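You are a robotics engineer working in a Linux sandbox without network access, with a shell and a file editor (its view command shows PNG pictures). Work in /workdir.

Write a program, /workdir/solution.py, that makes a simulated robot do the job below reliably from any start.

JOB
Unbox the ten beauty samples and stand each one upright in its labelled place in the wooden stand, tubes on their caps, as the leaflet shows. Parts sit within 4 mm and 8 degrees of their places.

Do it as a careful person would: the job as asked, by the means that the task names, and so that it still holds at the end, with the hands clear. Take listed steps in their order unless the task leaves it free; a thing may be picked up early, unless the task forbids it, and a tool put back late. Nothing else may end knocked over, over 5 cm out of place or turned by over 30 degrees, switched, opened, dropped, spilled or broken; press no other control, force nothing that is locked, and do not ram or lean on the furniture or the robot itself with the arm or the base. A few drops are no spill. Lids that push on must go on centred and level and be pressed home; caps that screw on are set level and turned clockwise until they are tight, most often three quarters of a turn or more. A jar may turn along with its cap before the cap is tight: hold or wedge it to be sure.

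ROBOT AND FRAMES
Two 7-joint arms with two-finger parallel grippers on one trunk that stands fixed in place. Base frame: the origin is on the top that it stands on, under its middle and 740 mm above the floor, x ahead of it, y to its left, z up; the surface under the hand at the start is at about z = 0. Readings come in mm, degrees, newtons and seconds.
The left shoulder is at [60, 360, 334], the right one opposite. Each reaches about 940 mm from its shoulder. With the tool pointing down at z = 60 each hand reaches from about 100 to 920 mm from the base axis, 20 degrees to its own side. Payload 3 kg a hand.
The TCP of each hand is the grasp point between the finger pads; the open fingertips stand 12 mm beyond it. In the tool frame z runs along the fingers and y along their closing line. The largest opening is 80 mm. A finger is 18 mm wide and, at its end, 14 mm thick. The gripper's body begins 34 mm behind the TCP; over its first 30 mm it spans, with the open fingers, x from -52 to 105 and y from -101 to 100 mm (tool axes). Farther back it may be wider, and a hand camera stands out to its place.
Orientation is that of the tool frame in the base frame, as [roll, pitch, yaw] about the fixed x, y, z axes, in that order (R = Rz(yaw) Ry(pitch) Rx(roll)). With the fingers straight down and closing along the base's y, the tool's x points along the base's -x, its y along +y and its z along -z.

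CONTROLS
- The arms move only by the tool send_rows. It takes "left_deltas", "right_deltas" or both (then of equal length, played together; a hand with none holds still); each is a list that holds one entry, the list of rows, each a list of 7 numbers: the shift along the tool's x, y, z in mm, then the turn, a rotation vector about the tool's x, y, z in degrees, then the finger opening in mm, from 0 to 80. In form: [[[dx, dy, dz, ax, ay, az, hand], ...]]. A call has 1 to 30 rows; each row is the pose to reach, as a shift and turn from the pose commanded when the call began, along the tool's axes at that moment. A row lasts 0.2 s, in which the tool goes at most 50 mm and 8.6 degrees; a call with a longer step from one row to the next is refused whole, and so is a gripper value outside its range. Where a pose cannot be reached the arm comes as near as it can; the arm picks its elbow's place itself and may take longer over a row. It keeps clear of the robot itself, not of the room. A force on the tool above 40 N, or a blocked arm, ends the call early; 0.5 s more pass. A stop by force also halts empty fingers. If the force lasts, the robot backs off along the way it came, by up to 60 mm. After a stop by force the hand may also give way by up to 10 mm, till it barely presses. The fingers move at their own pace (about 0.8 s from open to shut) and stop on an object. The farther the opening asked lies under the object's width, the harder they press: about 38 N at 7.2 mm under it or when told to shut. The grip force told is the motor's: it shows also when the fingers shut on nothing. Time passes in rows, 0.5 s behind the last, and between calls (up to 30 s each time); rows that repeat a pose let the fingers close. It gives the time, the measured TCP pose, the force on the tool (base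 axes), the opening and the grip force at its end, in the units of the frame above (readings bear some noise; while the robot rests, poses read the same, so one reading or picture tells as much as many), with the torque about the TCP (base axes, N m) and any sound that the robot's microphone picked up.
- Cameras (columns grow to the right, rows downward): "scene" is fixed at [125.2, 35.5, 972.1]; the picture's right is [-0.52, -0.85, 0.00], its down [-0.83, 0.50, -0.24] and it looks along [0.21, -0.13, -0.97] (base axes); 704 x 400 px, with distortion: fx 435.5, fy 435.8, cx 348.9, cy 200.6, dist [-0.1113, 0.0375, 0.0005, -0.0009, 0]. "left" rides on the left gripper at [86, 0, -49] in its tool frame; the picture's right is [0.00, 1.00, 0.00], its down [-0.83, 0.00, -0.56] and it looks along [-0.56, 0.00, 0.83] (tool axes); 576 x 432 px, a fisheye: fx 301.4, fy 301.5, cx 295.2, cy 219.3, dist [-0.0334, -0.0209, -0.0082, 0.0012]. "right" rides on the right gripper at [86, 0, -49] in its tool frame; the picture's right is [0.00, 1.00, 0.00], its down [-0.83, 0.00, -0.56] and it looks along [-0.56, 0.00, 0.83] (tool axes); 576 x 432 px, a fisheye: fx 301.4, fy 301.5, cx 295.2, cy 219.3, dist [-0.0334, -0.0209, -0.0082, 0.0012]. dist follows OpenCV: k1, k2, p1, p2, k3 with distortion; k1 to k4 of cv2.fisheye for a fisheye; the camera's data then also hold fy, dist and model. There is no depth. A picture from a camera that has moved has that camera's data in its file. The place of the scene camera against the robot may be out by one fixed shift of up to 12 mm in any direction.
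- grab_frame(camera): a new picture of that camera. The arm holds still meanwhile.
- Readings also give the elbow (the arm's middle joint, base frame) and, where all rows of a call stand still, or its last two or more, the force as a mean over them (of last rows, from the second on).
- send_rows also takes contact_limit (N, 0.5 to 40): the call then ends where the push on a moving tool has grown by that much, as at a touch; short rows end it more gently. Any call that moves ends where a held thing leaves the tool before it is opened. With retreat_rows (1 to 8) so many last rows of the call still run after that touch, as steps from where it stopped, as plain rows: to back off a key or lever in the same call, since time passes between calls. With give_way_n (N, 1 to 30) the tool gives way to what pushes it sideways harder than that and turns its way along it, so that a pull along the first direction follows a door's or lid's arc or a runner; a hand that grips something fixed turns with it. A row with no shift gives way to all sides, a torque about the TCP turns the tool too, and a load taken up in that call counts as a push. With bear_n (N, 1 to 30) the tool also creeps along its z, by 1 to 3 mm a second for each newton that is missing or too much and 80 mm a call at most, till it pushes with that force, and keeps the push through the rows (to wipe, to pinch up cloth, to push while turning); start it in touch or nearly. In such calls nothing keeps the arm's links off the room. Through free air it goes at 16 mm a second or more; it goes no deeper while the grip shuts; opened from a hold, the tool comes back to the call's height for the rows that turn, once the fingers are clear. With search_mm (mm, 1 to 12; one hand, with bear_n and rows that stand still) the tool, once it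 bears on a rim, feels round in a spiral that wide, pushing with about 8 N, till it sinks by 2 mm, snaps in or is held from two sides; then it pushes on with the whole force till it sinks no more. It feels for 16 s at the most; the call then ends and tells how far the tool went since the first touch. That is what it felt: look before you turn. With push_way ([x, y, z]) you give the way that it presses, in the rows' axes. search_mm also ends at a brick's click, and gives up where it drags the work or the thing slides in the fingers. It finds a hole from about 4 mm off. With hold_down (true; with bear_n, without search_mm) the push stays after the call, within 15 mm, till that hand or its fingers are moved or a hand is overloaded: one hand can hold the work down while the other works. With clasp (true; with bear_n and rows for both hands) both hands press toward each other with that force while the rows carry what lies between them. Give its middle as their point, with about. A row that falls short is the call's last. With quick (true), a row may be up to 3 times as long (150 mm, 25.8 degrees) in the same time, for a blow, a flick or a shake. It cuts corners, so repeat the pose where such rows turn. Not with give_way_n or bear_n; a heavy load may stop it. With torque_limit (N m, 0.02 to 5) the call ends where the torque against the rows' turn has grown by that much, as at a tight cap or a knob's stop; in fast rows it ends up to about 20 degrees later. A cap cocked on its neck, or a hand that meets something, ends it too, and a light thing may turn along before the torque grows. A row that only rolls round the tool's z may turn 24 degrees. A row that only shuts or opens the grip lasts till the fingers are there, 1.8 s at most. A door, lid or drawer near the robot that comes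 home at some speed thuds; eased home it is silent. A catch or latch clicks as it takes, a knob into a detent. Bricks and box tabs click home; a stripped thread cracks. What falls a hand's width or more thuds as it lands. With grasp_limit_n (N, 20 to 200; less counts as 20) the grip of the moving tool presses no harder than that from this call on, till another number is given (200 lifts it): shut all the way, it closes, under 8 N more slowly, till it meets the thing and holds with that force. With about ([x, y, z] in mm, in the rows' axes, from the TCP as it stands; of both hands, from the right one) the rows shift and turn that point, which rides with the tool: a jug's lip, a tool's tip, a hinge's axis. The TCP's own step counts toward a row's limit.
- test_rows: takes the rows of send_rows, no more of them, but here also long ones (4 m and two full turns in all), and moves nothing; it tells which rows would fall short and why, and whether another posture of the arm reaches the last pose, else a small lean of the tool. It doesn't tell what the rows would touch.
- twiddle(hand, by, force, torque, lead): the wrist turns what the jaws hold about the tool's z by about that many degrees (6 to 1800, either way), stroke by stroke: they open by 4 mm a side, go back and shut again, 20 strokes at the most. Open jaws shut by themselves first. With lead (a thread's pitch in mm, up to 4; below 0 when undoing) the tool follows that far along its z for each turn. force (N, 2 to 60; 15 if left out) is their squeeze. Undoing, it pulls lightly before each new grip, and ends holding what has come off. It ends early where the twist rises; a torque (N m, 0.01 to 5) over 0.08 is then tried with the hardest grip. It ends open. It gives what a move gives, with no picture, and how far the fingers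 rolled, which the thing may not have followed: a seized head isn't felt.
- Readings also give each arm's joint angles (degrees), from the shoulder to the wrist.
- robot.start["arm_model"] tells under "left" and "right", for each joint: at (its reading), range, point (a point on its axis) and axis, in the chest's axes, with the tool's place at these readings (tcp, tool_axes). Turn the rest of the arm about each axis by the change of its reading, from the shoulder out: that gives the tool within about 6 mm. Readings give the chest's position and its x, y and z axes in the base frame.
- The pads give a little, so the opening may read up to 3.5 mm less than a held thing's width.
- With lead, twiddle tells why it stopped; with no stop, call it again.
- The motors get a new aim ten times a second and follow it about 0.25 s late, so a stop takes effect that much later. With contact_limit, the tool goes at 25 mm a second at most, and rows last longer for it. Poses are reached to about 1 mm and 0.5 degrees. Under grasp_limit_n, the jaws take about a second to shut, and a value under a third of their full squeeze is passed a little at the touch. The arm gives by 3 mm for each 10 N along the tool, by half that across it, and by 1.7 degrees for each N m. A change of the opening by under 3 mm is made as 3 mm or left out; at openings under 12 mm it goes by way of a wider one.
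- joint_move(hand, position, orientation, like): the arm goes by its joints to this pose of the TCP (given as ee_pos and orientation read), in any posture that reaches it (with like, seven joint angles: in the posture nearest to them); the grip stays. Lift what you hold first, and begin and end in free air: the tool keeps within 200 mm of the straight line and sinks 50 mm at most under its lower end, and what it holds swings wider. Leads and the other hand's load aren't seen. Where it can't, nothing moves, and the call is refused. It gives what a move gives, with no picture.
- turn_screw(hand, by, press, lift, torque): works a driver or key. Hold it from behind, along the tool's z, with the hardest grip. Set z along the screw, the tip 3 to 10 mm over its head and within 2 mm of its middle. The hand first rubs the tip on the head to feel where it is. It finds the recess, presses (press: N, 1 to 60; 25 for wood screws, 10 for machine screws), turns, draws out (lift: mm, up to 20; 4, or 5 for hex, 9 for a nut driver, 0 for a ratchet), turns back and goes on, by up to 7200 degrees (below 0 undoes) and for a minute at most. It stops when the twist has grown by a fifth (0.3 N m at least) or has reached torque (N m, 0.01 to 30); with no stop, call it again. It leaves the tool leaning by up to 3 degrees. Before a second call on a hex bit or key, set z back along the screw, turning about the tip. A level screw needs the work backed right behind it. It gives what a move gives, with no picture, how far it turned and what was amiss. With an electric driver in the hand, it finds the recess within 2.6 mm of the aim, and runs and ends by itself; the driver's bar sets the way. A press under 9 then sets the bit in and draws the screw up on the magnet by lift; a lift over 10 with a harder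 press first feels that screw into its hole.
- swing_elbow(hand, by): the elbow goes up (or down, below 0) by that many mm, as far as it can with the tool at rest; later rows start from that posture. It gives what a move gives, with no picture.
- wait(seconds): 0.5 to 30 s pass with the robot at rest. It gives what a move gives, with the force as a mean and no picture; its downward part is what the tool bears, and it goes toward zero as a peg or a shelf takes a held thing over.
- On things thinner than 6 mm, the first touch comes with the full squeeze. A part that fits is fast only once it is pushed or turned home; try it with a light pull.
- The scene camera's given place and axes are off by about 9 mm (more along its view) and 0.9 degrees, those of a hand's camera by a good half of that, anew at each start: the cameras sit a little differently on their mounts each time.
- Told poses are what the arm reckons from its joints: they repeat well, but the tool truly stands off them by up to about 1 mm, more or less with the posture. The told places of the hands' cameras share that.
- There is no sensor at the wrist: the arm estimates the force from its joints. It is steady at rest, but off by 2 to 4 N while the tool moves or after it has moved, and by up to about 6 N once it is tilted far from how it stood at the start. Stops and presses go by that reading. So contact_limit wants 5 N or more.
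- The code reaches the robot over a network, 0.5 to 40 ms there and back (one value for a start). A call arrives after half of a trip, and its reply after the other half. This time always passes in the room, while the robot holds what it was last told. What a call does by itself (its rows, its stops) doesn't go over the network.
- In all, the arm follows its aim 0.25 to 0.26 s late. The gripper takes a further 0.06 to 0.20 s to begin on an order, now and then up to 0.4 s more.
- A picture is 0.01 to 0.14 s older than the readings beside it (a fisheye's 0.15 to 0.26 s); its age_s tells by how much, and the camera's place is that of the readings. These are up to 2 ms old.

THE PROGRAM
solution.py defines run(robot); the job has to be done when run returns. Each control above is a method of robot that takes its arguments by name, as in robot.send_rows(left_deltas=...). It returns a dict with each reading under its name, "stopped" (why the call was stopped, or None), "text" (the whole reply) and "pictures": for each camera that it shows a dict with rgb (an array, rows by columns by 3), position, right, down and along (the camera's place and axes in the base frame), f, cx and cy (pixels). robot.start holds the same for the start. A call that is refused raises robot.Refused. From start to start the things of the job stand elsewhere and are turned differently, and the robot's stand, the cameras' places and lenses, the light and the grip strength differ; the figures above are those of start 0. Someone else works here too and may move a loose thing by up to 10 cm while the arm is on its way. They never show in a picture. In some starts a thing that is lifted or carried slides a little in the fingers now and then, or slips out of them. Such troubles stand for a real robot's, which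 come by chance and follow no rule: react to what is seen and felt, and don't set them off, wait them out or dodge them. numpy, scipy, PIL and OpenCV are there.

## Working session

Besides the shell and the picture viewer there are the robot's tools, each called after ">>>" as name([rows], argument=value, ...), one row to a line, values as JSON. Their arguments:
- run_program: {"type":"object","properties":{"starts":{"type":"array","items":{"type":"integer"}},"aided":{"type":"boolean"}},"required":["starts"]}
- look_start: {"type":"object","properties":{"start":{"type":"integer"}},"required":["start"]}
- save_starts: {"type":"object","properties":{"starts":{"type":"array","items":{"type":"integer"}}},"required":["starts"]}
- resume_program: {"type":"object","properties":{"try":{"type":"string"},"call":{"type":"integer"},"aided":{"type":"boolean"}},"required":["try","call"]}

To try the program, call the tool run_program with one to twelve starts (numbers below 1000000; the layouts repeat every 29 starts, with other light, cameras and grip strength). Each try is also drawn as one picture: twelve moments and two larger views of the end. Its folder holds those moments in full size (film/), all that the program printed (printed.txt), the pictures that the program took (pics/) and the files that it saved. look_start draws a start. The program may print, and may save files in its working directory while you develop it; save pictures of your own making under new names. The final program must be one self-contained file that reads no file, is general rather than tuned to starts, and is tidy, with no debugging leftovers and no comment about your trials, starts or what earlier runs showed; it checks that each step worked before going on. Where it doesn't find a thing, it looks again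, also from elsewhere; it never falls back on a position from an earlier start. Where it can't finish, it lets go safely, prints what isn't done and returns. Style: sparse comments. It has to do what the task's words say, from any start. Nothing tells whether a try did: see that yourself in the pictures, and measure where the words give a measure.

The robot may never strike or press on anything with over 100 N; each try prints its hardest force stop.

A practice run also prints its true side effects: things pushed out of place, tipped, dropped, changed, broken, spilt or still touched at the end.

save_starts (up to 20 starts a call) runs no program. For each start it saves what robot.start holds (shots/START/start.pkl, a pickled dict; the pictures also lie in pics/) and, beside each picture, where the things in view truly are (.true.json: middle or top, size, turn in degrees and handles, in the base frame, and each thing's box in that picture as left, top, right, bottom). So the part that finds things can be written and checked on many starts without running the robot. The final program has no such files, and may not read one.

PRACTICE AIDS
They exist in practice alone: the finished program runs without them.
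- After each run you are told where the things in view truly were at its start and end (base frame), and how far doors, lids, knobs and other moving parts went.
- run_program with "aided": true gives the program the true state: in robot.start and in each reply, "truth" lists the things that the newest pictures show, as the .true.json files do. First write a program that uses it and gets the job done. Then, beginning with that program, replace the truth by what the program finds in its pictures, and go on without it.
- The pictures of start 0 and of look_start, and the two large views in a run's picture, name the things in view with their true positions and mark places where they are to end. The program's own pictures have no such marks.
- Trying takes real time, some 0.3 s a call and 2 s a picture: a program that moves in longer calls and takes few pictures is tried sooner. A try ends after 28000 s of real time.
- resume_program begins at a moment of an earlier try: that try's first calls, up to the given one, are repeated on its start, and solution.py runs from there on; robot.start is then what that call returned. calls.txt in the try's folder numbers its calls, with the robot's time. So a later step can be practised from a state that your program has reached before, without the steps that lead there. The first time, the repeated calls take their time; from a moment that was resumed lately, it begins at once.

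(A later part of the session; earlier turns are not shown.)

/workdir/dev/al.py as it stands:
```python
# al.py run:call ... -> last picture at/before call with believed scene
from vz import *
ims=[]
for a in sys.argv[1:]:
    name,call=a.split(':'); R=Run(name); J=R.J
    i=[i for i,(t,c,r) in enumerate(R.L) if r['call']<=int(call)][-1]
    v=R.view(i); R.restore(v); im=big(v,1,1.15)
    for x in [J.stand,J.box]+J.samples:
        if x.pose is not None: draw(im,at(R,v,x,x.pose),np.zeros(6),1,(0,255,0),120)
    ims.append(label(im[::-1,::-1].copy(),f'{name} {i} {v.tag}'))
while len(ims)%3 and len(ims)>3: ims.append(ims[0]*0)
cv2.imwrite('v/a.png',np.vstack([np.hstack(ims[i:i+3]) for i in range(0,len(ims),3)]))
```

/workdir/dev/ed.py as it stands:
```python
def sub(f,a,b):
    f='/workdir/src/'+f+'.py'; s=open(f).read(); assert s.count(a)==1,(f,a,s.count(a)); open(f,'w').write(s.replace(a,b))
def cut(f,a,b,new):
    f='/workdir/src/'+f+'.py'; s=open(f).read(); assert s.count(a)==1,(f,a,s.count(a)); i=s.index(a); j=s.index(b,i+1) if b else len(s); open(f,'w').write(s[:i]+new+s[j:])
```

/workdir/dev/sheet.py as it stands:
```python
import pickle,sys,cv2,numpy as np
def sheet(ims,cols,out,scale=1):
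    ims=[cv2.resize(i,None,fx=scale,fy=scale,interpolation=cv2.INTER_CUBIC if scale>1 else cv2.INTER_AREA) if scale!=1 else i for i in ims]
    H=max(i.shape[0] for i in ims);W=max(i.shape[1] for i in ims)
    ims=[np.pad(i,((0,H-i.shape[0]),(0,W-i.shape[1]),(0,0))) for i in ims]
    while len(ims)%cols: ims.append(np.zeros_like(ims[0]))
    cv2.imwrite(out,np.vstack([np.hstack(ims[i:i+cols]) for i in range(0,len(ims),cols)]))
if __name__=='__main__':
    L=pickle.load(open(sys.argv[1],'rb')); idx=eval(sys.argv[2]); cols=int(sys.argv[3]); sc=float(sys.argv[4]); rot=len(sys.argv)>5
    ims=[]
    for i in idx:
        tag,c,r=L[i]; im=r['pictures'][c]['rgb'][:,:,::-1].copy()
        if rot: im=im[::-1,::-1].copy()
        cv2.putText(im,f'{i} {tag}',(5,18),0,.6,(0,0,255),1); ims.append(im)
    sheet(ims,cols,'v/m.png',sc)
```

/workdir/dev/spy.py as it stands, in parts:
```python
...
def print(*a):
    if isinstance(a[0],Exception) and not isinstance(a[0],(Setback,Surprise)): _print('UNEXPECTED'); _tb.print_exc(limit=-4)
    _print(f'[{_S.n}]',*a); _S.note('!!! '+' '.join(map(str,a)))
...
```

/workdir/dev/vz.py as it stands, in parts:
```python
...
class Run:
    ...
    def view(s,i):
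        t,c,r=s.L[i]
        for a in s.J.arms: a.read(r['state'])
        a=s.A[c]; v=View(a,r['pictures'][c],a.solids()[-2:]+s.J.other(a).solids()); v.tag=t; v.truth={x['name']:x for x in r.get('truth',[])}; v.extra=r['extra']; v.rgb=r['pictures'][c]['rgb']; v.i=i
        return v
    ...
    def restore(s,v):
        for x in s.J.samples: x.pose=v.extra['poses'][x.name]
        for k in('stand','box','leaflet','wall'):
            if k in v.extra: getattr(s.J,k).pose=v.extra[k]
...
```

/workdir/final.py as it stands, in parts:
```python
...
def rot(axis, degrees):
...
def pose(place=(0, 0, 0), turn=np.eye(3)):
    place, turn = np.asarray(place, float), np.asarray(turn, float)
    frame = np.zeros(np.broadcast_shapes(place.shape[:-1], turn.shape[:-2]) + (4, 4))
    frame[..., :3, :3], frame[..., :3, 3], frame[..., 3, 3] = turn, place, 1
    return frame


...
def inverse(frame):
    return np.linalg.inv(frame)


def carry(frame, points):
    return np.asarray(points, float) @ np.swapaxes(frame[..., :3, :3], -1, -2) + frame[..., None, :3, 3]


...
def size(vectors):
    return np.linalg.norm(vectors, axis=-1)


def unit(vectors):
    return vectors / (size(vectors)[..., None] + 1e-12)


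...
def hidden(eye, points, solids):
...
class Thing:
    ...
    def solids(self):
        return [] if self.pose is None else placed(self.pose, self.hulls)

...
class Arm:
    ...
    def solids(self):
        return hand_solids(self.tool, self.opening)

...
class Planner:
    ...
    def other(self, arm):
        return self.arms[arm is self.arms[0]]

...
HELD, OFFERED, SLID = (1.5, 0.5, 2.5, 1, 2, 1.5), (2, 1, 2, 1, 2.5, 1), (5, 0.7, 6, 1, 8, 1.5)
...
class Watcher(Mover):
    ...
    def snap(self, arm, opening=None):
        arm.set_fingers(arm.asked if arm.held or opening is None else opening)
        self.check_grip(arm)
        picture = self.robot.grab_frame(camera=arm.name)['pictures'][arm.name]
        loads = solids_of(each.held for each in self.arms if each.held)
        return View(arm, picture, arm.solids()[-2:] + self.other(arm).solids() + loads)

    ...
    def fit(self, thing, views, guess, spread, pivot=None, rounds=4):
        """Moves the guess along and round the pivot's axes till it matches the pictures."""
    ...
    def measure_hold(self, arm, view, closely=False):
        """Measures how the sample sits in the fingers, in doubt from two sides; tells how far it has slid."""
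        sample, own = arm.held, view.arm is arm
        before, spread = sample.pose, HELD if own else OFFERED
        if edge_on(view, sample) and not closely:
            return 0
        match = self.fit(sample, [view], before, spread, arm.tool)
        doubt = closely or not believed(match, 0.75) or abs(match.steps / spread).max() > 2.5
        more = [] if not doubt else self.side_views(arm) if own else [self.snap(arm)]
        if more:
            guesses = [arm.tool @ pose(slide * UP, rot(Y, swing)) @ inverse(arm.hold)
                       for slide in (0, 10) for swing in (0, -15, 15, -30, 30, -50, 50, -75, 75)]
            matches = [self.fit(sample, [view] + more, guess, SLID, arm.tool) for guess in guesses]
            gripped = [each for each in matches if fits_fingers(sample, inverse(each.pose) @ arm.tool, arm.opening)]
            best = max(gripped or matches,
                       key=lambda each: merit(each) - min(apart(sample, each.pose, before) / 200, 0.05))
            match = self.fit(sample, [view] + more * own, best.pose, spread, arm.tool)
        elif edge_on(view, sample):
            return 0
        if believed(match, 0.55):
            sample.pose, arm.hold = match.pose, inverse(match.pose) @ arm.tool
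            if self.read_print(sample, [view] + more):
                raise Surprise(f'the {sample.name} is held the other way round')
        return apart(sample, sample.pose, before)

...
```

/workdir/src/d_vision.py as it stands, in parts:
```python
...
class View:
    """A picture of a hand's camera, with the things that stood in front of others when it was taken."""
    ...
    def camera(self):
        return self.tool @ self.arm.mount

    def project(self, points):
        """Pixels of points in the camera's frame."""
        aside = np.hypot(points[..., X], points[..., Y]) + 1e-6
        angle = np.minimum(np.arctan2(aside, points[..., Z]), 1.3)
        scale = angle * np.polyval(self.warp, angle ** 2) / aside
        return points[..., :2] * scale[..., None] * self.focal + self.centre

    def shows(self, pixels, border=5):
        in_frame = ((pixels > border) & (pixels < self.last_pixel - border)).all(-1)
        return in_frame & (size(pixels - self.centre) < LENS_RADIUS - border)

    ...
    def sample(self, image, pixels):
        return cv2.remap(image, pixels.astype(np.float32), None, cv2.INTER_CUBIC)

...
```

View /workdir/v/a.png

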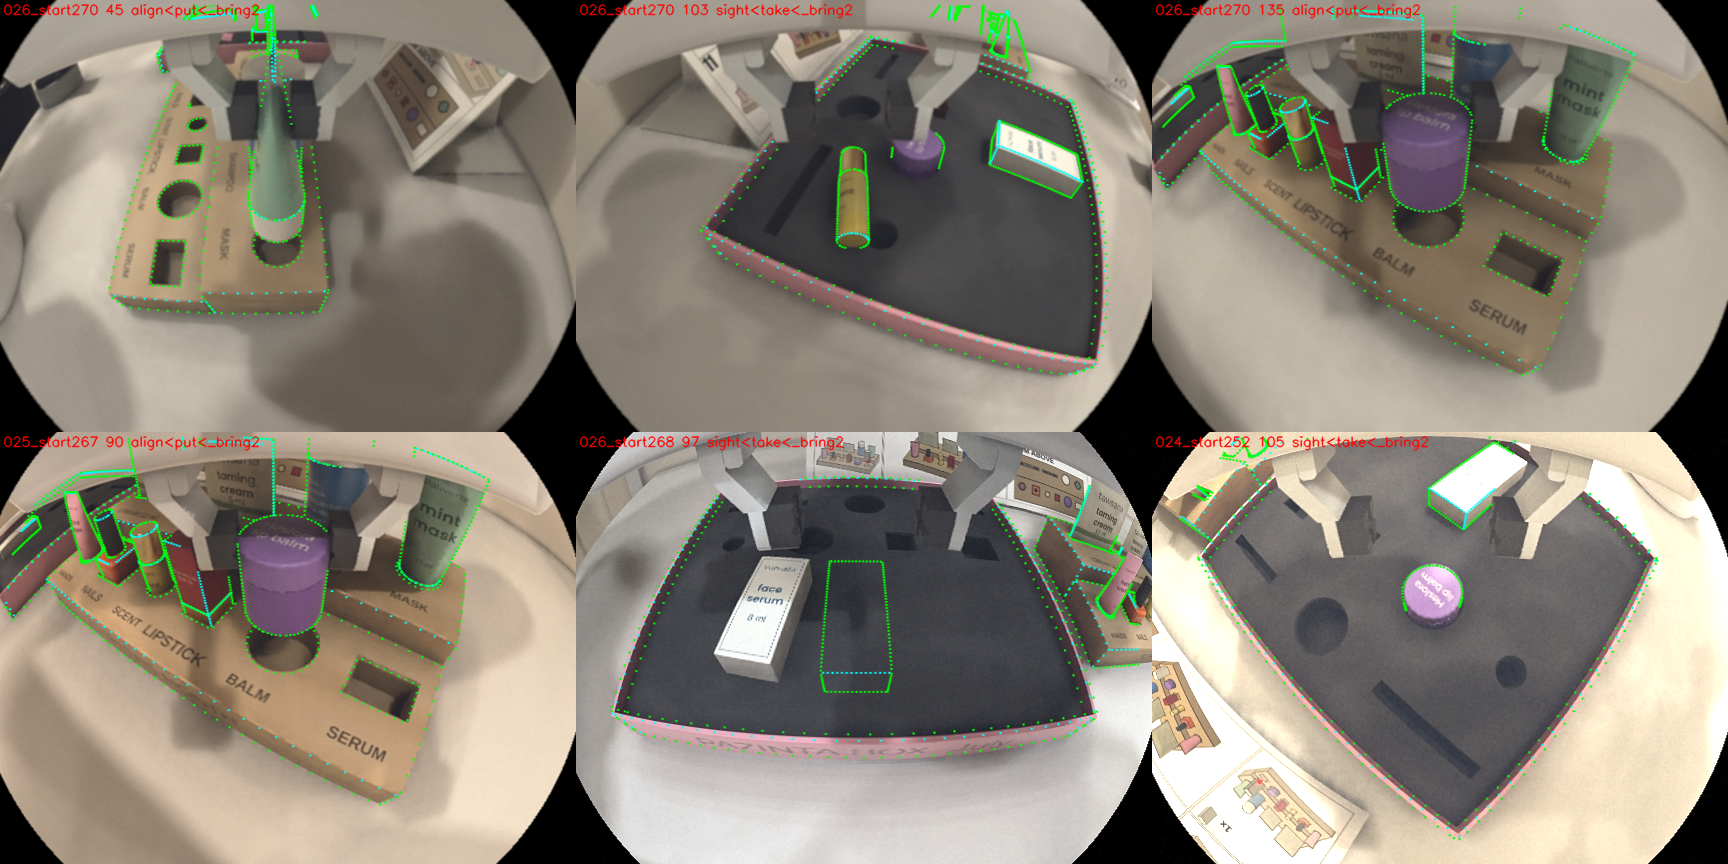

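```bash
cd /workdir; cat > dev/e29.py <<'E'
from ed import *
sub('g_watch',"return View(arm, picture, arm.solids()[-2:] + self.other(arm).solids() + loads)","body, *_, finger, other_finger = arm.solids()\n        return View(arm, picture, [body, finger, other_finger] + self.other(arm).solids() + loads)")
sub('g_watch',"""            matches = [self.fit(sample, [view] + more, guess, SLID""","""            guesses.append(before @ pose(2 * sample.coloured[0].middle, rot(X, 180)))
            matches = [self.fit(sample, [view] + more, guess, SLID""")
E
cd dev; ./py e29.py; cd ..; sed -i 's/a.solids()\[-2:\]+s.J.other/a.solids()[:1]+a.solids()[-2:]+s.J.other/' dev/vz.py; dev/py dev/al.py 026_start270:208 026_start270:489 026_start270:616; cp v/a.png v/b.png; ls v | head -50; ls | head -50
```

```text
a.pkl
a.png
a.txt
b.pkl
b.png
b.txt
col.pkl
col2.pkl
ink.pkl
m.png
m1.png
m1.txt
m2.txt
mount_010_start2.pkl
mount_011_start15.pkl
mount_011_start28.pkl
mount_012_start15.pkl
mount_012_start20.pkl
mount_012_start27.pkl
mount_012_start28.pkl
o1.txt
o2.txt
t1.png
dev
final.py
pics
runs
shots
solution.py
src
src_015
src_ctx3
src_ctx4
src_ctx5
src_ctx6
src_ctx7
src_ctx8
start0
truth.txt
v
```

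View /workdir/v/b.png

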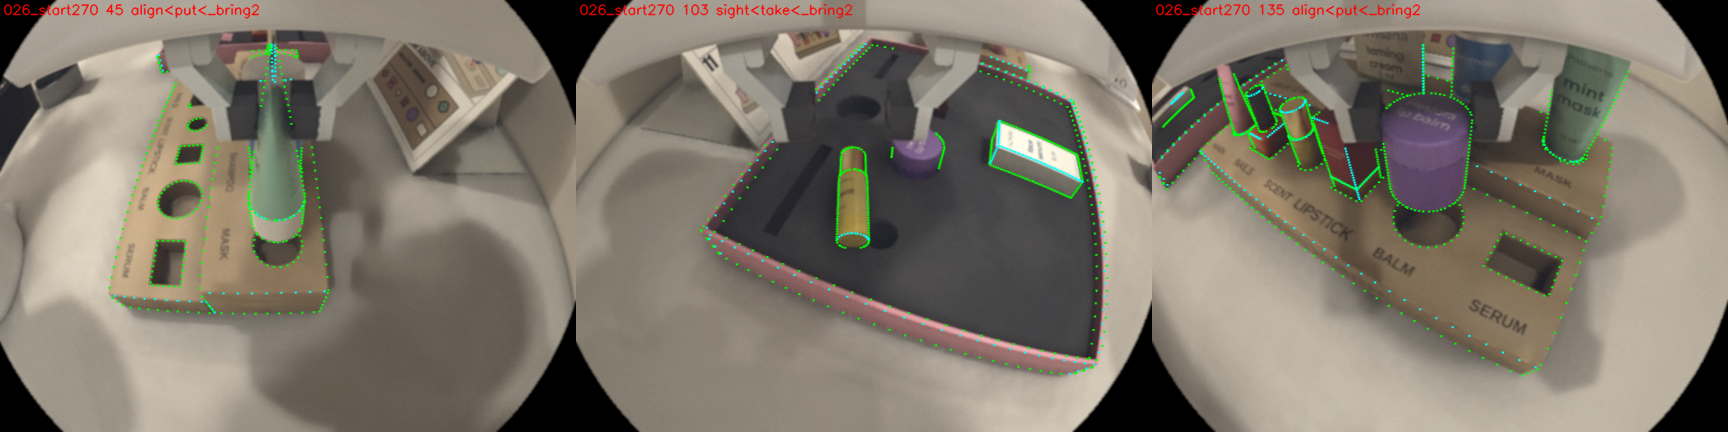

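```bash
cd /workdir; cat > dev/t45.py <<'E'
from vz import *
best=[]
S=3
uu,vv=np.meshgrid(np.arange(215,-215,-1/S),np.arange(300,0,-1/S)); P=np.stack([uu*0,uu,vv],-1)
acc=np.zeros(P.shape,np.float32); W=np.zeros(P.shape[:2],np.float32)
R=Run('026_start266'); J=R.J
for i in range(13,len(R.L)):
    v=R.view(i); R.restore(v)
    pts=carry(inverse(v.camera)@J.leaflet.pose,P[::6,::6].reshape(-1,3)); px=v.project(pts); ok=v.shows(px)&~hidden(v.camera[:3,3],carry(v.camera,pts),v.blockers)
    n=(inverse(v.camera)@J.leaflet.pose)[:3,0]; q=(ok*abs(unit(pts)@n)/size(pts)**2)
    best.append((np.sqrt(q).sum(),i))
best.sort(reverse=True); print(best[:5]); ims=[]
for _,i in best[:2]:
    v=R.view(i); R.restore(v); px=v.project(carry(inverse(v.camera)@J.leaflet.pose,P.reshape(-1,3))).reshape(P.shape[0],P.shape[1],2)
    ims.append(cv2.remap(v.rgb[:,:,::-1].copy(),px.astype(np.float32),None,cv2.INTER_CUBIC))
cv2.imwrite('v/a.png',cv2.resize(np.hstack(ims),None,fx=.7,fy=.7,interpolation=cv2.INTER_AREA))
E
dev/py dev/t45.py; ls pics | head; ls runs | head -20
```

```text
[(np.float64(55.19649933304342), 26), (np.float64(52.870607142275034), 127), (np.float64(52.582213530859434), 112), (np.float64(52.53196177444755), 118), (np.float64(49.194852629802234), 17)]
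003_start3
004_start2
005_start2
006_start2
007_start14
008_start14
009_start2
010_start2
011_start15
011_start28
012_start15
012_start20
012_start27
012_start28
013_start31
013_start56
014_start31
015_start31
015_start49
015_start56
```

View /workdir/v/a.png

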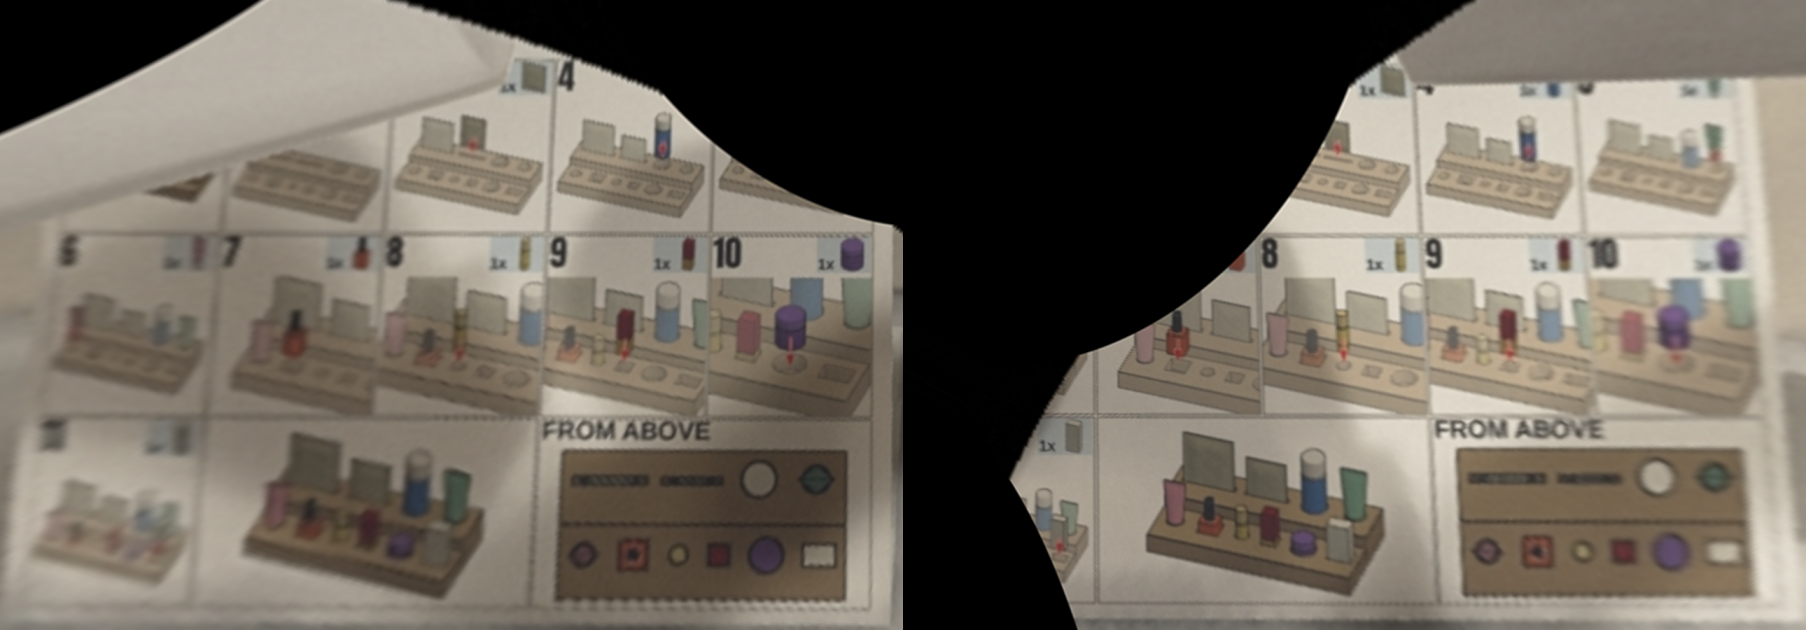

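```bash
cd /workdir && cat dev/build.sh && sh dev/build.sh "drop={0,1},lift=1,kick=7,upto=1,h=(100,150)" && wc -l final.py solution.py && dev/py dev/lint.py; ls runs | tail -5; df -h /workdir | tail -1
```

```text
cd /workdir; cat src/*.py > final.py; cat final.py dev/spy.py > solution.py; echo "INJECT.update($1)" >> solution.py; python3 -c "import solution"
  2062 final.py
  2170 solution.py
  4232 total
unused local lookouts found
unused local posture found
unused arg posture found
2063 lines; >120: 0 >130: 0
026_start271
026_start272
026_start273
026_start274
026_start275
/dev/vda        252G   14G   68G  17% /
```

```bash
cd /workdir && cat dev/spy.py
```

```text
import pickle as _pk, traceback as _tb, time as _tm, sys as _sys
_KEYS=dict(zip([s.name for s in make_samples()],['large','small','shampoo','mask','hand cream','polish','vial','lipstick','balm','serum']),stand='sample stand',box='july')
def _who(k=2,n=9):
    f=_sys._getframe(k); out=[]
    while f and len(out)<n:
        if f.f_code.co_name not in('<genexpr>','<listcomp>','run','call','<module>','__enter__','attempt','advance','bring','rows','glide','_fit','_run'): out.append(f.f_code.co_name)
        if f.f_code.co_name=='run': break
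        f=f.f_back
    return '<'.join(out)
class _Spy:
    def __init__(s,r):
        s.r=r; s.start=r.start; s.Refused=r.Refused; s.log=[]; s.calls=[]; s.last=r.start; s.txt=open('trace.txt','w'); s.n=0; s.job=None; s.truth={}; s.refused=0; s.forces=0
    def note(s,t): s.txt.write(t+'\n'); s.txt.flush()
    def __getattr__(s,name):
        def call(**kw):
            s.n+=1; who=_who(1)
            try: r=getattr(s.r,name)(**kw)
            except s.Refused as e:
                s.n-=1; s.refused+=1; s.note(f"  REFUSED {who} {kw.get('hand')} {np.round(kw.get('like',0))} {str(e)[:150]}"); raise
            st={k:v for k,v in r.items() if k not in('pictures','truth','text')}
            if name=='grab_frame':
                J=s.job; a=[a for a in J.arms if a.name==kw['camera']][0]
                r2={k:v for k,v in r.items() if k!='text'}; r2['state']={k:v for k,v in s.last.items() if k not in('pictures','truth','text')}; r2['call']=s.n
                r2['extra']=dict(hold=a.hold,held=a.held and a.held.name,holds={b.name:(b.held and b.held.name,b.hold) for b in J.arms},stand=J.stand.pose,box=J.box.pose,leaflet=J.leaflet.pose,wall=J.wall.pose,poses={x.name:x.pose for x in J.samples},last={x.name:x.last_pose for x in J.samples},done={x.name:x.done for x in J.samples},mounts=[b.mount for b in J.arms])
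                s.truth={t['name']:t for t in r.get('truth',[])}
                s.log.append((who.replace('snap<',''),kw['camera'],r2)); s.note(f'{s.n} PIC {len(s.log)-1} {kw["camera"][0]} {who}')
            elif name!='test_rows':
                s.last=r; h=kw.get('hand') or ('left' if 'left_deltas' in kw else 'right')
                odd={k:v for k,v in st.items() if k not in s.start and 'mean' not in k and 'allow' not in k and 'stopped' not in k and 'so far' not in k}
                stop=str(r['stopped'] or '').replace('the force on the tool changed by as much as was asked','CONTACT')
                line=f"{s.n} t{r['t']} {name[:4]} {h[0]} {who} p{np.round(r[h+'_ee_pos'],1)} q{np.round(r[h+'_joint angles']).astype(int)} F{r[h+'_force']} op{r[h+'_opening']} {stop} {odd or ''}"
                s.note(line); ('search_mm' in kw) and s.note('    TEXT '+r['text'].replace('\n',' | ')[:420]); s.calls.append((s.n,name,kw,st))
                if (r['stopped'] or odd) and not ('lower' in who and 'CONTACT' in stop and 'heard' not in odd): print(s.n,who,stop[:70].replace('stopped in ',''),str(odd or '')[:70])
            return r
        return call
_S=None
_fit0=Watcher.fit
def _fit(self,thing,views,guess,spread,pivot=None,rounds=4):
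    m=_fit0(self,thing,views,guess,spread,pivot,rounds); who=_who(2,3)
    if 'review' in who and (m.seen<50 or m.edges>0.68): return m
    t=[t for n,t in _S.truth.items() if _KEYS[thing.name] in n and 'leaflet' not in n]
    e=f" err{thing.middle(m.pose)-t[0]['centre']} tilt{tilt_of(m.pose):.0f}/{t[0]['tilt']}" if t else ''
    _S.note(f"    fit {who} {thing.name} v{len(views)} e{m.edges:.2f} c{m.colour:.2f} s{m.spill:.2f} n{m.seen} {m.steps} at{thing.middle(m.pose)}{e}")
    return m
Watcher.fit=_fit
def _wrap(name):
    f=getattr(Job,name)
    def call(self,*a):
        t=_tm.time(); r=f(self,*a)
        if name=='plan_put' and 'plan_take' in _who(1): return r
        def d(x):
            if isinstance(x,Reach): return f"{x.arm.name[0]}{np.array(x.grasp)}"
            if isinstance(x,Put): return f"{d(x.reach)} drop {x.drop}"
            if isinstance(x,Drag): return f'{x.reach.arm.name} {x.tool[:3,3]} {x.shift}'
            if isinstance(x,Meeting): return str(np.array(x.grasp))
            return str(getattr(x,'name',x if x is None or isinstance(x,(float,bool,np.bool_)) else ''))[:14]
        _S.note(f"  == {name} {d(a[0])} -> {d(r)} {_tm.time()-t:.1f}s"); return r
    setattr(Job,name,call)
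for _n in ('plan_drag','plan_take','plan_put','plan_meeting','plan_rest','insert'): _wrap(_n)
_print=print
def print(*a):
    if isinstance(a[0],Exception) and not isinstance(a[0],(Setback,Surprise)): _print('UNEXPECTED'); _tb.print_exc(limit=-4)
    _print(f'[{_S.n}]',*a); _S.note('!!! '+' '.join(map(str,a)))
INJECT={}
_rng=np.random.default_rng(1); _did=set()
_ins=Job.insert
def _insert(self,arm,goal,drop):
    if INJECT.get('offset') and not arm.held.thin and ('o',arm.held.name) not in _did:
        _did.add(('o',arm.held.name)); a=_rng.uniform(0,6.28); d=INJECT['offset']*np.array([np.cos(a),np.sin(a),0]); _S.note(f'INJ offset {d}'); goal=pose(d)@goal; arm.glide(raised(goal,HOLE_DEPTH+4),pace=5)
    return _ins(self,arm,goal,drop)
Job.insert=_insert
_trav=Job.travel
def _travel(self,arm,goal):
    s=arm.held
    if s and self.samples.index(s) in INJECT.get('drop',()) and ('d',s.name) not in _did and size(arm.tool[:3,3]-arm.tool_at(goal)[:3,3])>60:
        _did.add(('d',s.name)); q=self.route(arm,goal)[0]; arm.swing(arm.joints+_rng.uniform(.15,1)*(q-arm.joints)); print('INJ drop',s.name,arm.tool[:3,3])
        arm.set_fingers(min(80,arm.opening+12)); arm.set_fingers(0); self.check_grip(arm)
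    return _trav(self,arm,goal)
Job.travel=_travel
_rise=Job.rise
def _rise2(self,arm):
    s=arm.held
    if s and self.samples.index(s) in INJECT.get('drop',()) and ('d',s.name) not in _did and _rng.uniform()<INJECT.get('lift',0.7):
        _did.add(('d',s.name)); h=_rng.uniform(*INJECT.get('h',(40,140))); g=raised(arm.aim,h); arm.rows(arm.line(arm.aim,raised(arm.aim,25),7)+arm.line(raised(arm.aim,25),g,30)); print('INJ drop at lift',s.name,round(h))
        arm.rows([pose(_rng.normal(0,INJECT.get('kick',12),3)*(1,1,0)+20*UP)@arm.aim@from_step(np.r_[0,0,0,_rng.normal(0,3,3).clip(-4,4)])]*2,[min(80,arm.opening+8)]*2); arm.set_fingers(min(80,arm.opening+12)); arm.set_fingers(0); self.check_grip(arm)
    return _rise(self,arm)
Job.rise=_rise2
class _Enough(BaseException): pass
_bring=Job.bring
def _bring2(self,sample):
    if self.samples.index(sample) in INJECT.get('skip',()): return
    _bring(self,sample)
    if self.samples.index(sample)==INJECT.get('upto'): print('UPTO',[x.done for x in self.samples]); raise _Enough
Job.bring=_bring2
def run(robot):
    global _rng,_S
    _rng=np.random.default_rng(int(abs(robot.start['pictures']['scene']['position'][0])*100))
    if 'pick' in INJECT: INJECT['drop']=set(_rng.choice(INJECT['from'],INJECT['pick'],replace=False))
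    np.set_printoptions(precision=1,suppress=True,linewidth=200)
    _S=s=_Spy(robot); t0=_tm.time()
    try: s.job=Job(s); s.job.run()
    except _Enough: pass
    except Exception: _tb.print_exc(limit=-5)
    finally:
        _pk.dump(s.log,open('log.pkl','wb')); _pk.dump((robot.start,s.calls),open('calls.pkl','wb')); print('real',round(_tm.time()-t0),'cpu',round(_tm.process_time()),'pics',len(s.log),'t',s.last['t'],'refused',s.refused,'MB',__import__('resource').getrusage(0).ru_maxrss//1000)
```

>>> run_program(starts=[233,276,277,278,279,280], aided=true)

```text
start 233: the program ran to its end; ended at 592 s after 290 calls; force stops 0; side effects: none; picture: runs/027_start233/film.png
truly, at the start (base frame, mm): large taming cream sachet middle [396.0, 210.0, 54.0], turned -90.0 degrees; small taming cream sachet middle [396.0, 30.0, 44.0], turned -90.0 degrees; dry shampoo can middle [394.0, 117.0, 57.0], turned -90.0 degrees; mint mask tube middle [245.0, 215.0, 33.0], turned -90.0 degrees; mini hand cream tube middle [244.0, 37.0, 32.0], turned -90.0 degrees; square polish bottle middle [334.0, 25.0, 38.0], turned -90.0 degrees; scent vial middle [336.0, 225.0, 36.0], turned -90.0 degrees; square lipstick middle [272.0, -40.0, 35.0], turned -21.0 degrees; lip balm pot middle [334.0, 160.0, 23.0], turned -90.0 degrees; serum carton middle [243.0, 125.0, 34.0], turned -90.0 degrees; sample stand leaflet middle [560.0, -70.0, 133.0], turned -88.0 degrees; open july box middle [306.0, 125.0, 17.0], turned -90.0 degrees
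truly, at the end (base frame, mm): large taming cream sachet middle [351.0, -122.0, 76.0], turned -90.0 degrees; small taming cream sachet middle [351.0, -208.0, 66.0], turned 90.0 degrees; dry shampoo can middle [394.0, 117.0, 57.0], turned -90.0 degrees; mint mask tube middle [245.0, 215.0, 33.0], turned -90.0 degrees; mini hand cream tube middle [244.0, 37.0, 32.0], turned -90.0 degrees; square polish bottle middle [334.0, 25.0, 38.0], turned -90.0 degrees; scent vial middle [336.0, 225.0, 36.0], turned -90.0 degrees; square lipstick middle [272.0, -40.0, 35.0], turned -21.0 degrees; lip balm pot middle [334.0, 160.0, 23.0], turned -90.0 degrees; serum carton middle [243.0, 125.0, 34.0], turned -90.0 degrees; sample stand middle [306.0, -220.0, 23.0], turned -90.0 degrees; sample stand leaflet middle [560.0, -70.0, 133.0], turned -89.0 degrees; open july box middle [306.0, 125.0, 17.0], turned -90.0 degrees
[65] INJ drop at lift large sachet 140
[66] 66 _rise2<take<_bring2  {'heard': 'thud'}
[68] the large sachet left the fingers
[127] INJ drop at lift small sachet 148
[128] 128 _rise2<take<_bring2  {'heard': 'thud'}
[130] the small sachet left the fingers
[290] UPTO [np.True_, np.True_, False, False, False, False, False, np.False_, False, False]
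[290] real 598 cpu 235 pics 71 t 592.2 refused 0 MB 566

start 276: the program ran to its end; ended at 317 s after 175 calls; force stops 0; side effects: none; picture: runs/027_start276/film.png
truly, at the start (base frame, mm): large taming cream sachet middle [396.0, 110.0, 54.0], turned -90.0 degrees; small taming cream sachet middle [396.0, -70.0, 44.0], turned -90.0 degrees; dry shampoo can middle [394.0, 17.0, 57.0], turned -90.0 degrees; mint mask tube middle [245.0, 115.0, 33.0], turned -90.0 degrees; mini hand cream tube middle [244.0, -63.0, 32.0], turned -90.0 degrees; square polish bottle middle [334.0, -75.0, 38.0], turned -90.0 degrees; scent vial middle [336.0, 125.0, 36.0], turned -90.0 degrees; square lipstick middle [302.0, -137.0, 35.0], turned 75.0 degrees; lip balm pot middle [334.0, 60.0, 23.0], turned -90.0 degrees; serum carton middle [243.0, 25.0, 34.0], turned -90.0 degrees; sample stand leaflet middle [570.0, -261.0, 133.0], turned -87.0 degrees; open july box middle [306.0, 25.0, 17.0], turned -90.0 degrees; sample stand middle [306.0, -320.0, 23.0], turned -90.0 degrees
truly, at the end (base frame, mm): large taming cream sachet middle [350.0, -222.0, 76.0], turned -90.0 degrees; small taming cream sachet middle [351.0, -309.0, 66.0], turned -90.0 degrees; dry shampoo can middle [394.0, 17.0, 57.0], turned -90.0 degrees; mint mask tube middle [245.0, 115.0, 33.0], turned -90.0 degrees; mini hand cream tube middle [244.0, -63.0, 32.0], turned -90.0 degrees; square polish bottle middle [334.0, -75.0, 38.0], turned -90.0 degrees; scent vial middle [336.0, 125.0, 36.0], turned -90.0 degrees; square lipstick middle [302.0, -137.0, 35.0], turned 75.0 degrees; lip balm pot middle [334.0, 60.0, 23.0], turned -90.0 degrees; serum carton middle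 [243.0, 25.0, 34.0], turned -90.0 degrees; sample stand middle [306.0, -320.0, 23.0], turned -90.0 degrees; sample stand leaflet middle [570.0, -261.0, 133.0], turned -87.0 degrees; open july box middle [306.0, 25.0, 17.0], turned -90.0 degrees
[65] INJ drop at lift large sachet 109
[66] 66 _rise2<take<_bring2  {'heard': 'thud'}
[68] the large sachet left the fingers
[123] INJ drop at lift small sachet 112
[124] 124 _rise2<take<_bring2  {'heard': 'thud'}
[126] the small sachet left the fingers
[175] UPTO [np.True_, np.True_, False, False, False, False, False, np.False_, False, False]
[175] real 298 cpu 82 pics 40 t 316.7 refused 0 MB 426

start 277: the program ran to its end; ended at 899 s after 452 calls; force stops 0; side effects: none; picture: runs/027_start277/film.png
truly, at the start (base frame, mm): large taming cream sachet middle [446.0, 210.0, 54.0], turned -90.0 degrees; small taming cream sachet middle [446.0, 30.0, 44.0], turned -90.0 degrees; dry shampoo can middle [444.0, 117.0, 57.0], turned -90.0 degrees; mint mask tube middle [295.0, 215.0, 33.0], turned -90.0 degrees; mini hand cream tube middle [294.0, 37.0, 32.0], turned -90.0 degrees; square polish bottle middle [308.0, -40.0, 34.0], turned -40.0 degrees; scent vial middle [386.0, 225.0, 36.0], turned -90.0 degrees; square lipstick middle [384.0, 90.0, 39.0], turned -90.0 degrees; lip balm pot middle [384.0, 160.0, 23.0], turned -90.0 degrees; serum carton middle [293.0, 125.0, 34.0], turned -90.0 degrees; sample stand leaflet middle [608.0, -2.0, 133.0], turned -88.0 degrees; sample stand middle [356.0, -220.0, 23.0], turned -90.0 degrees; open july box middle [356.0, 125.0, 17.0], turned -90.0 degrees
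truly, at the end (base frame, mm): large taming cream sachet middle [400.0, -122.0, 76.0], turned -90.0 degrees; small taming cream sachet middle [400.0, -208.0, 66.0], turned -90.0 degrees; dry shampoo can middle [444.0, 117.0, 57.0], turned -90.0 degrees; mint mask tube middle [295.0, 215.0, 33.0], turned -90.0 degrees; mini hand cream tube middle [294.0, 37.0, 32.0], turned -90.0 degrees; square polish bottle middle [308.0, -40.0, 34.0], turned -40.0 degrees; scent vial middle [386.0, 225.0, 36.0], turned -90.0 degrees; square lipstick middle [384.0, 90.0, 39.0], turned -90.0 degrees; lip balm pot middle [384.0, 160.0, 23.0], turned -90.0 degrees; serum carton middle [293.0, 125.0, 34.0], turned -90.0 degrees; sample stand middle [356.0, -220.0, 23.0], turned -90.0 degrees; sample stand leaflet middle [608.0, -2.0, 133.0], turned -89.0 degrees; open july box middle [356.0, 125.0, 17.0], turned -90.0 degrees
[65] the shampoo can has been moved
[90] INJ drop at lift large sachet 124
[91] 91 _rise2<take<_bring2  {'heard': 'thud'}
[93] the large sachet left the fingers
[290] 290 close_on<hand_over<_bring2 row 7 (right hand): CONTACT; the commanded pose now lies on 
[291] the fingers met something above the large sachet
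[296] 296 close_on<hand_over<_bring2 row 8 (right hand): CONTACT; the commanded pose now lies on 
[297] the fingers met something above the large sachet
[302] 302 close_on<hand_over<_bring2 row 9 (right hand): CONTACT; the commanded pose now lies on 
[303] the fingers met something above the large sachet
[308] 308 close_on<hand_over<_bring2 row 8 (right hand): CONTACT; the commanded pose now lies on 
[309] the fingers met something above the large sachet
[314] 314 close_on<hand_over<_bring2 row 9 (right hand): CONTACT; the commanded pose now lies on 
[315] the fingers met something above the large sachet
[320] 320 close_on<hand_over<_bring2 row 10 (right hand): CONTACT; the commanded pose now lies o 
[321] the fingers met something above the large sachet
[326] 326 close_on<hand_over<_bring2 row 10 (right hand): CONTACT; the commanded pose now lies o 
[327] the fingers met something above the large sachet
[332] 332 close_on<hand_over<_bring2 row 11 (right hand): CONTACT; the commanded pose now lies o 
[333] the fingers met something above the large sachet
[341] the fingers missed the large sachet
[349] the fingers missed the large sachet
[371] the large sachet has slid in the fingers
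[406] INJ drop at lift small sachet 117
[407] 407 _rise2<take<_bring2  {'heard': 'thud'}
[409] the small sachet left the fingers
[452] UPTO [np.True_, np.True_, np.False_, False, False, np.False_, False, False, False, False]
[452] real 831 cpu 320 pics 106 t 898.9 refused 0 MB 577

start 278: the program ran to its end; ended at 340 s after 187 calls; force stops 0; side effects: none; picture: runs/027_start278/film.png
truly, at the start (base frame, mm): large taming cream sachet middle [396.0, 210.0, 54.0], turned -90.0 degrees; small taming cream sachet middle [396.0, 30.0, 44.0], turned -90.0 degrees; dry shampoo can middle [394.0, 117.0, 57.0], turned -90.0 degrees; mint mask tube middle [245.0, 215.0, 33.0], turned -90.0 degrees; mini hand cream tube middle [244.0, 37.0, 32.0], turned -90.0 degrees; square polish bottle middle [334.0, 25.0, 38.0], turned -90.0 degrees; scent vial middle [336.0, 225.0, 36.0], turned -90.0 degrees; square lipstick middle [334.0, 90.0, 39.0], turned -90.0 degrees; lip balm pot middle [334.0, 160.0, 23.0], turned -90.0 degrees; serum carton middle [243.0, 125.0, 34.0], turned -90.0 degrees; sample stand leaflet middle [565.0, -110.0, 133.0], turned -85.0 degrees; sample stand middle [306.0, -220.0, 23.0], turned -90.0 degrees
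truly, at the end (base frame, mm): large taming cream sachet middle [353.0, -122.0, 76.0], turned 90.0 degrees; small taming cream sachet middle [351.0, -208.0, 66.0], turned -90.0 degrees; dry shampoo can middle [394.0, 117.0, 57.0], turned -90.0 degrees; mint mask tube middle [245.0, 215.0, 33.0], turned -90.0 degrees; mini hand cream tube middle [244.0, 37.0, 32.0], turned -90.0 degrees; square polish bottle middle [334.0, 25.0, 38.0], turned -90.0 degrees; scent vial middle [336.0, 225.0, 36.0], turned -90.0 degrees; square lipstick middle [334.0, 90.0, 39.0], turned -90.0 degrees; lip balm pot middle [334.0, 160.0, 23.0], turned -90.0 degrees; serum carton middle [243.0, 125.0, 34.0], turned -90.0 degrees; sample stand middle [306.0, -220.0, 23.0], turned -90.0 degrees; sample stand leaflet middle [565.0, -110.0, 133.0], turned -85.0 degrees; open july box middle [306.0, 125.0, 17.0], turned -90.0 degrees
[56] INJ drop at lift large sachet 129
[57] 57 _rise2<take<_bring2  {'heard': 'thud'}
[59] the large sachet left the fingers
[139] INJ drop at lift small sachet 141
[140] 140 _rise2<take<_bring2  {'heard': 'thud'}
[142] the small sachet left the fingers
[184] UPTO [True, np.True_, False, False, False, False, False, False, False, False]
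[184] real 342 cpu 103 pics 42 t 339.9 refused 3 MB 511

start 279: the program ran to its end; ended at 2448 s after 1919 calls; force stops 0; side effects: none; picture: runs/027_start279/film.png
truly, at the start (base frame, mm): large taming cream sachet middle [446.0, 310.0, 54.0], turned -90.0 degrees; small taming cream sachet middle [446.0, 130.0, 44.0], turned -90.0 degrees; dry shampoo can middle [444.0, 217.0, 57.0], turned -90.0 degrees; mint mask tube middle [295.0, 315.0, 33.0], turned -90.0 degrees; mini hand cream tube middle [294.0, 137.0, 32.0], turned -90.0 degrees; square polish bottle middle [384.0, 125.0, 38.0], turned -90.0 degrees; scent vial middle [386.0, 325.0, 36.0], turned -90.0 degrees; square lipstick middle [384.0, 190.0, 39.0], turned -90.0 degrees; lip balm pot middle [384.0, 260.0, 23.0], turned -90.0 degrees; serum carton middle [293.0, 225.0, 34.0], turned -90.0 degrees; sample stand leaflet middle [619.0, 42.0, 133.0], turned -92.0 degrees; sample stand middle [356.0, -120.0, 23.0], turned -90.0 degrees; open july box middle [356.0, 225.0, 17.0], turned -90.0 degrees
truly, at the end (base frame, mm): large taming cream sachet middle [446.0, 310.0, 54.0], turned -90.0 degrees; small taming cream sachet middle [446.0, 130.0, 44.0], turned -90.0 degrees; dry shampoo can middle [444.0, 217.0, 57.0], turned -90.0 degrees; mint mask tube middle [295.0, 315.0, 33.0], turned -90.0 degrees; mini hand cream tube middle [294.0, 137.0, 32.0], turned -90.0 degrees; square polish bottle middle [384.0, 125.0, 38.0], turned -90.0 degrees; scent vial middle [386.0, 325.0, 36.0], turned -90.0 degrees; square lipstick middle [384.0, 190.0, 39.0], turned -90.0 degrees; lip balm pot middle [384.0, 260.0, 23.0], turned -90.0 degrees; serum carton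 middle [293.0, 225.0, 34.0], turned -90.0 degrees; sample stand middle [356.0, -120.0, 23.0], turned -90.0 degrees; sample stand leaflet middle [619.0, 42.0, 133.0], turned -92.0 degrees
[16] the box is not in sight
[57] the pictures of the left camera do not agree
[90] the box is not in sight
[131] the pictures of the left camera do not agree
[173] the pictures of the left camera do not agree
[215] the pictures of the left camera do not agree
[258] the pictures of the left camera do not agree
[300] the pictures of the left camera do not agree
[342] the pictures of the left camera do not agree
[385] the pictures of the left camera do not agree
[427] the pictures of the left camera do not agree
[470] the pictures of the left camera do not agree
[512] the pictures of the left camera do not agree
[554] the pictures of the left camera do not agree
[596] the pictures of the left camera do not agree
[638] the pictures of the left camera do not agree
[681] the pictures of the left camera do not agree
[724] the pictures of the left camera do not agree
[766] the pictures of the left camera do not agree
[799] the box is not in sight
[831] the box is not in sight
[863] the box is not in sight
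[904] the pictures of the left camera do not agree
[947] the pictures of the left camera do not agree
[990] the pictures of the left camera do not agree
[1034] the pictures of the left camera do not agree
[1077] the pictures of the left camera do not agree
[1119] the pictures of the left camera do not agree
[1161] the pictures of the left camera do not agree
[1194] the box is not in sight
[1226] the box is not in sight
[1267] the pictures of the left camera do not agree
[1300] the box is not in sight
[1342] the pictures of the left camera do not agree
[1385] the pictures of the left camera do not agree
[1428] the pictures of the left camera do not agree
[1470] the pictures of the left camera do not agree
[1503] the box is not in sight
[1544] the pictures of the left camera do not agree
[1587] the pictures of the left camera do not agree
[1631] the pictures of the left camera do not agree
[1673] the pictures of the left camera do not agree
[1716] the pictures of the left camera do not agree
[1749] the box is not in sight
[1791] the pictures of the left camera do not agree
[1834] the pictures of the left camera do not agree
[1877] the pictures of the left camera do not agree
[1919] the pictures of the left camera do not agree
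[1919] UPTO [False, False, False, False, False, False, False, False, False, False]
[1919] real 1756 cpu 645 pics 588 t 2447.9 refused 0 MB 1097

start 280: the program ran to its end; ended at 387 s after 210 calls; force stops 0; side effects: none; picture: runs/027_start280/film.png
truly, at the start (base frame, mm): large taming cream sachet middle [396.0, 160.0, 54.0], turned -90.0 degrees; small taming cream sachet middle [396.0, -20.0, 44.0], turned -90.0 degrees; dry shampoo can middle [394.0, 67.0, 57.0], turned -90.0 degrees; mint mask tube middle [245.0, 165.0, 33.0], turned -90.0 degrees; mini hand cream tube middle [244.0, -13.0, 32.0], turned -90.0 degrees; square polish bottle middle [334.0, -25.0, 38.0], turned -90.0 degrees; scent vial middle [336.0, 175.0, 36.0], turned -90.0 degrees; square lipstick middle [334.0, 40.0, 39.0], turned -90.0 degrees; lip balm pot middle [334.0, 110.0, 23.0], turned -90.0 degrees; serum carton middle [243.0, 75.0, 34.0], turned -90.0 degrees; sample stand leaflet middle [567.0, -74.0, 133.0], turned -95.0 degrees; sample stand middle [306.0, -270.0, 23.0], turned -90.0 degrees; open july box middle [306.0, 75.0, 17.0], turned -90.0 degrees
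truly, at the end (base frame, mm): large taming cream sachet middle [350.0, -172.0, 76.0], turned -90.0 degrees; small taming cream sachet middle [351.0, -259.0, 66.0], turned -90.0 degrees; dry shampoo can middle [394.0, 67.0, 57.0], turned -90.0 degrees; mint mask tube middle [245.0, 165.0, 33.0], turned -90.0 degrees; mini hand cream tube middle [244.0, -13.0, 32.0], turned -90.0 degrees; square polish bottle middle [334.0, -25.0, 38.0], turned -90.0 degrees; scent vial middle [336.0, 175.0, 36.0], turned -90.0 degrees; square lipstick middle [334.0, 40.0, 39.0], turned -90.0 degrees; lip balm pot middle [334.0, 110.0, 23.0], turned -90.0 degrees; serum carton middle [244.0, 75.0, 34.0], turned -90.0 degrees; sample stand middle [306.0, -270.0, 23.0], turned -90.0 degrees; sample stand leaflet middle [567.0, -74.0, 133.0], turned -95.0 degrees; open july box middle [306.0, 75.0, 17.0], turned -90.0 degrees
[56] INJ drop at lift large sachet 138
[57] 57 _rise2<take<_bring2  {'heard': 'thud'}
[59] the large sachet left the fingers
[126] INJ drop at lift small sachet 110
[127] 127 _rise2<take<_bring2  {'heard': 'thud'}
[129] the small sachet left the fingers
[210] UPTO [np.True_, np.True_, False, False, False, False, False, False, False, False]
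[210] real 368 cpu 109 pics 49 t 386.6 refused 0 MB 465
```

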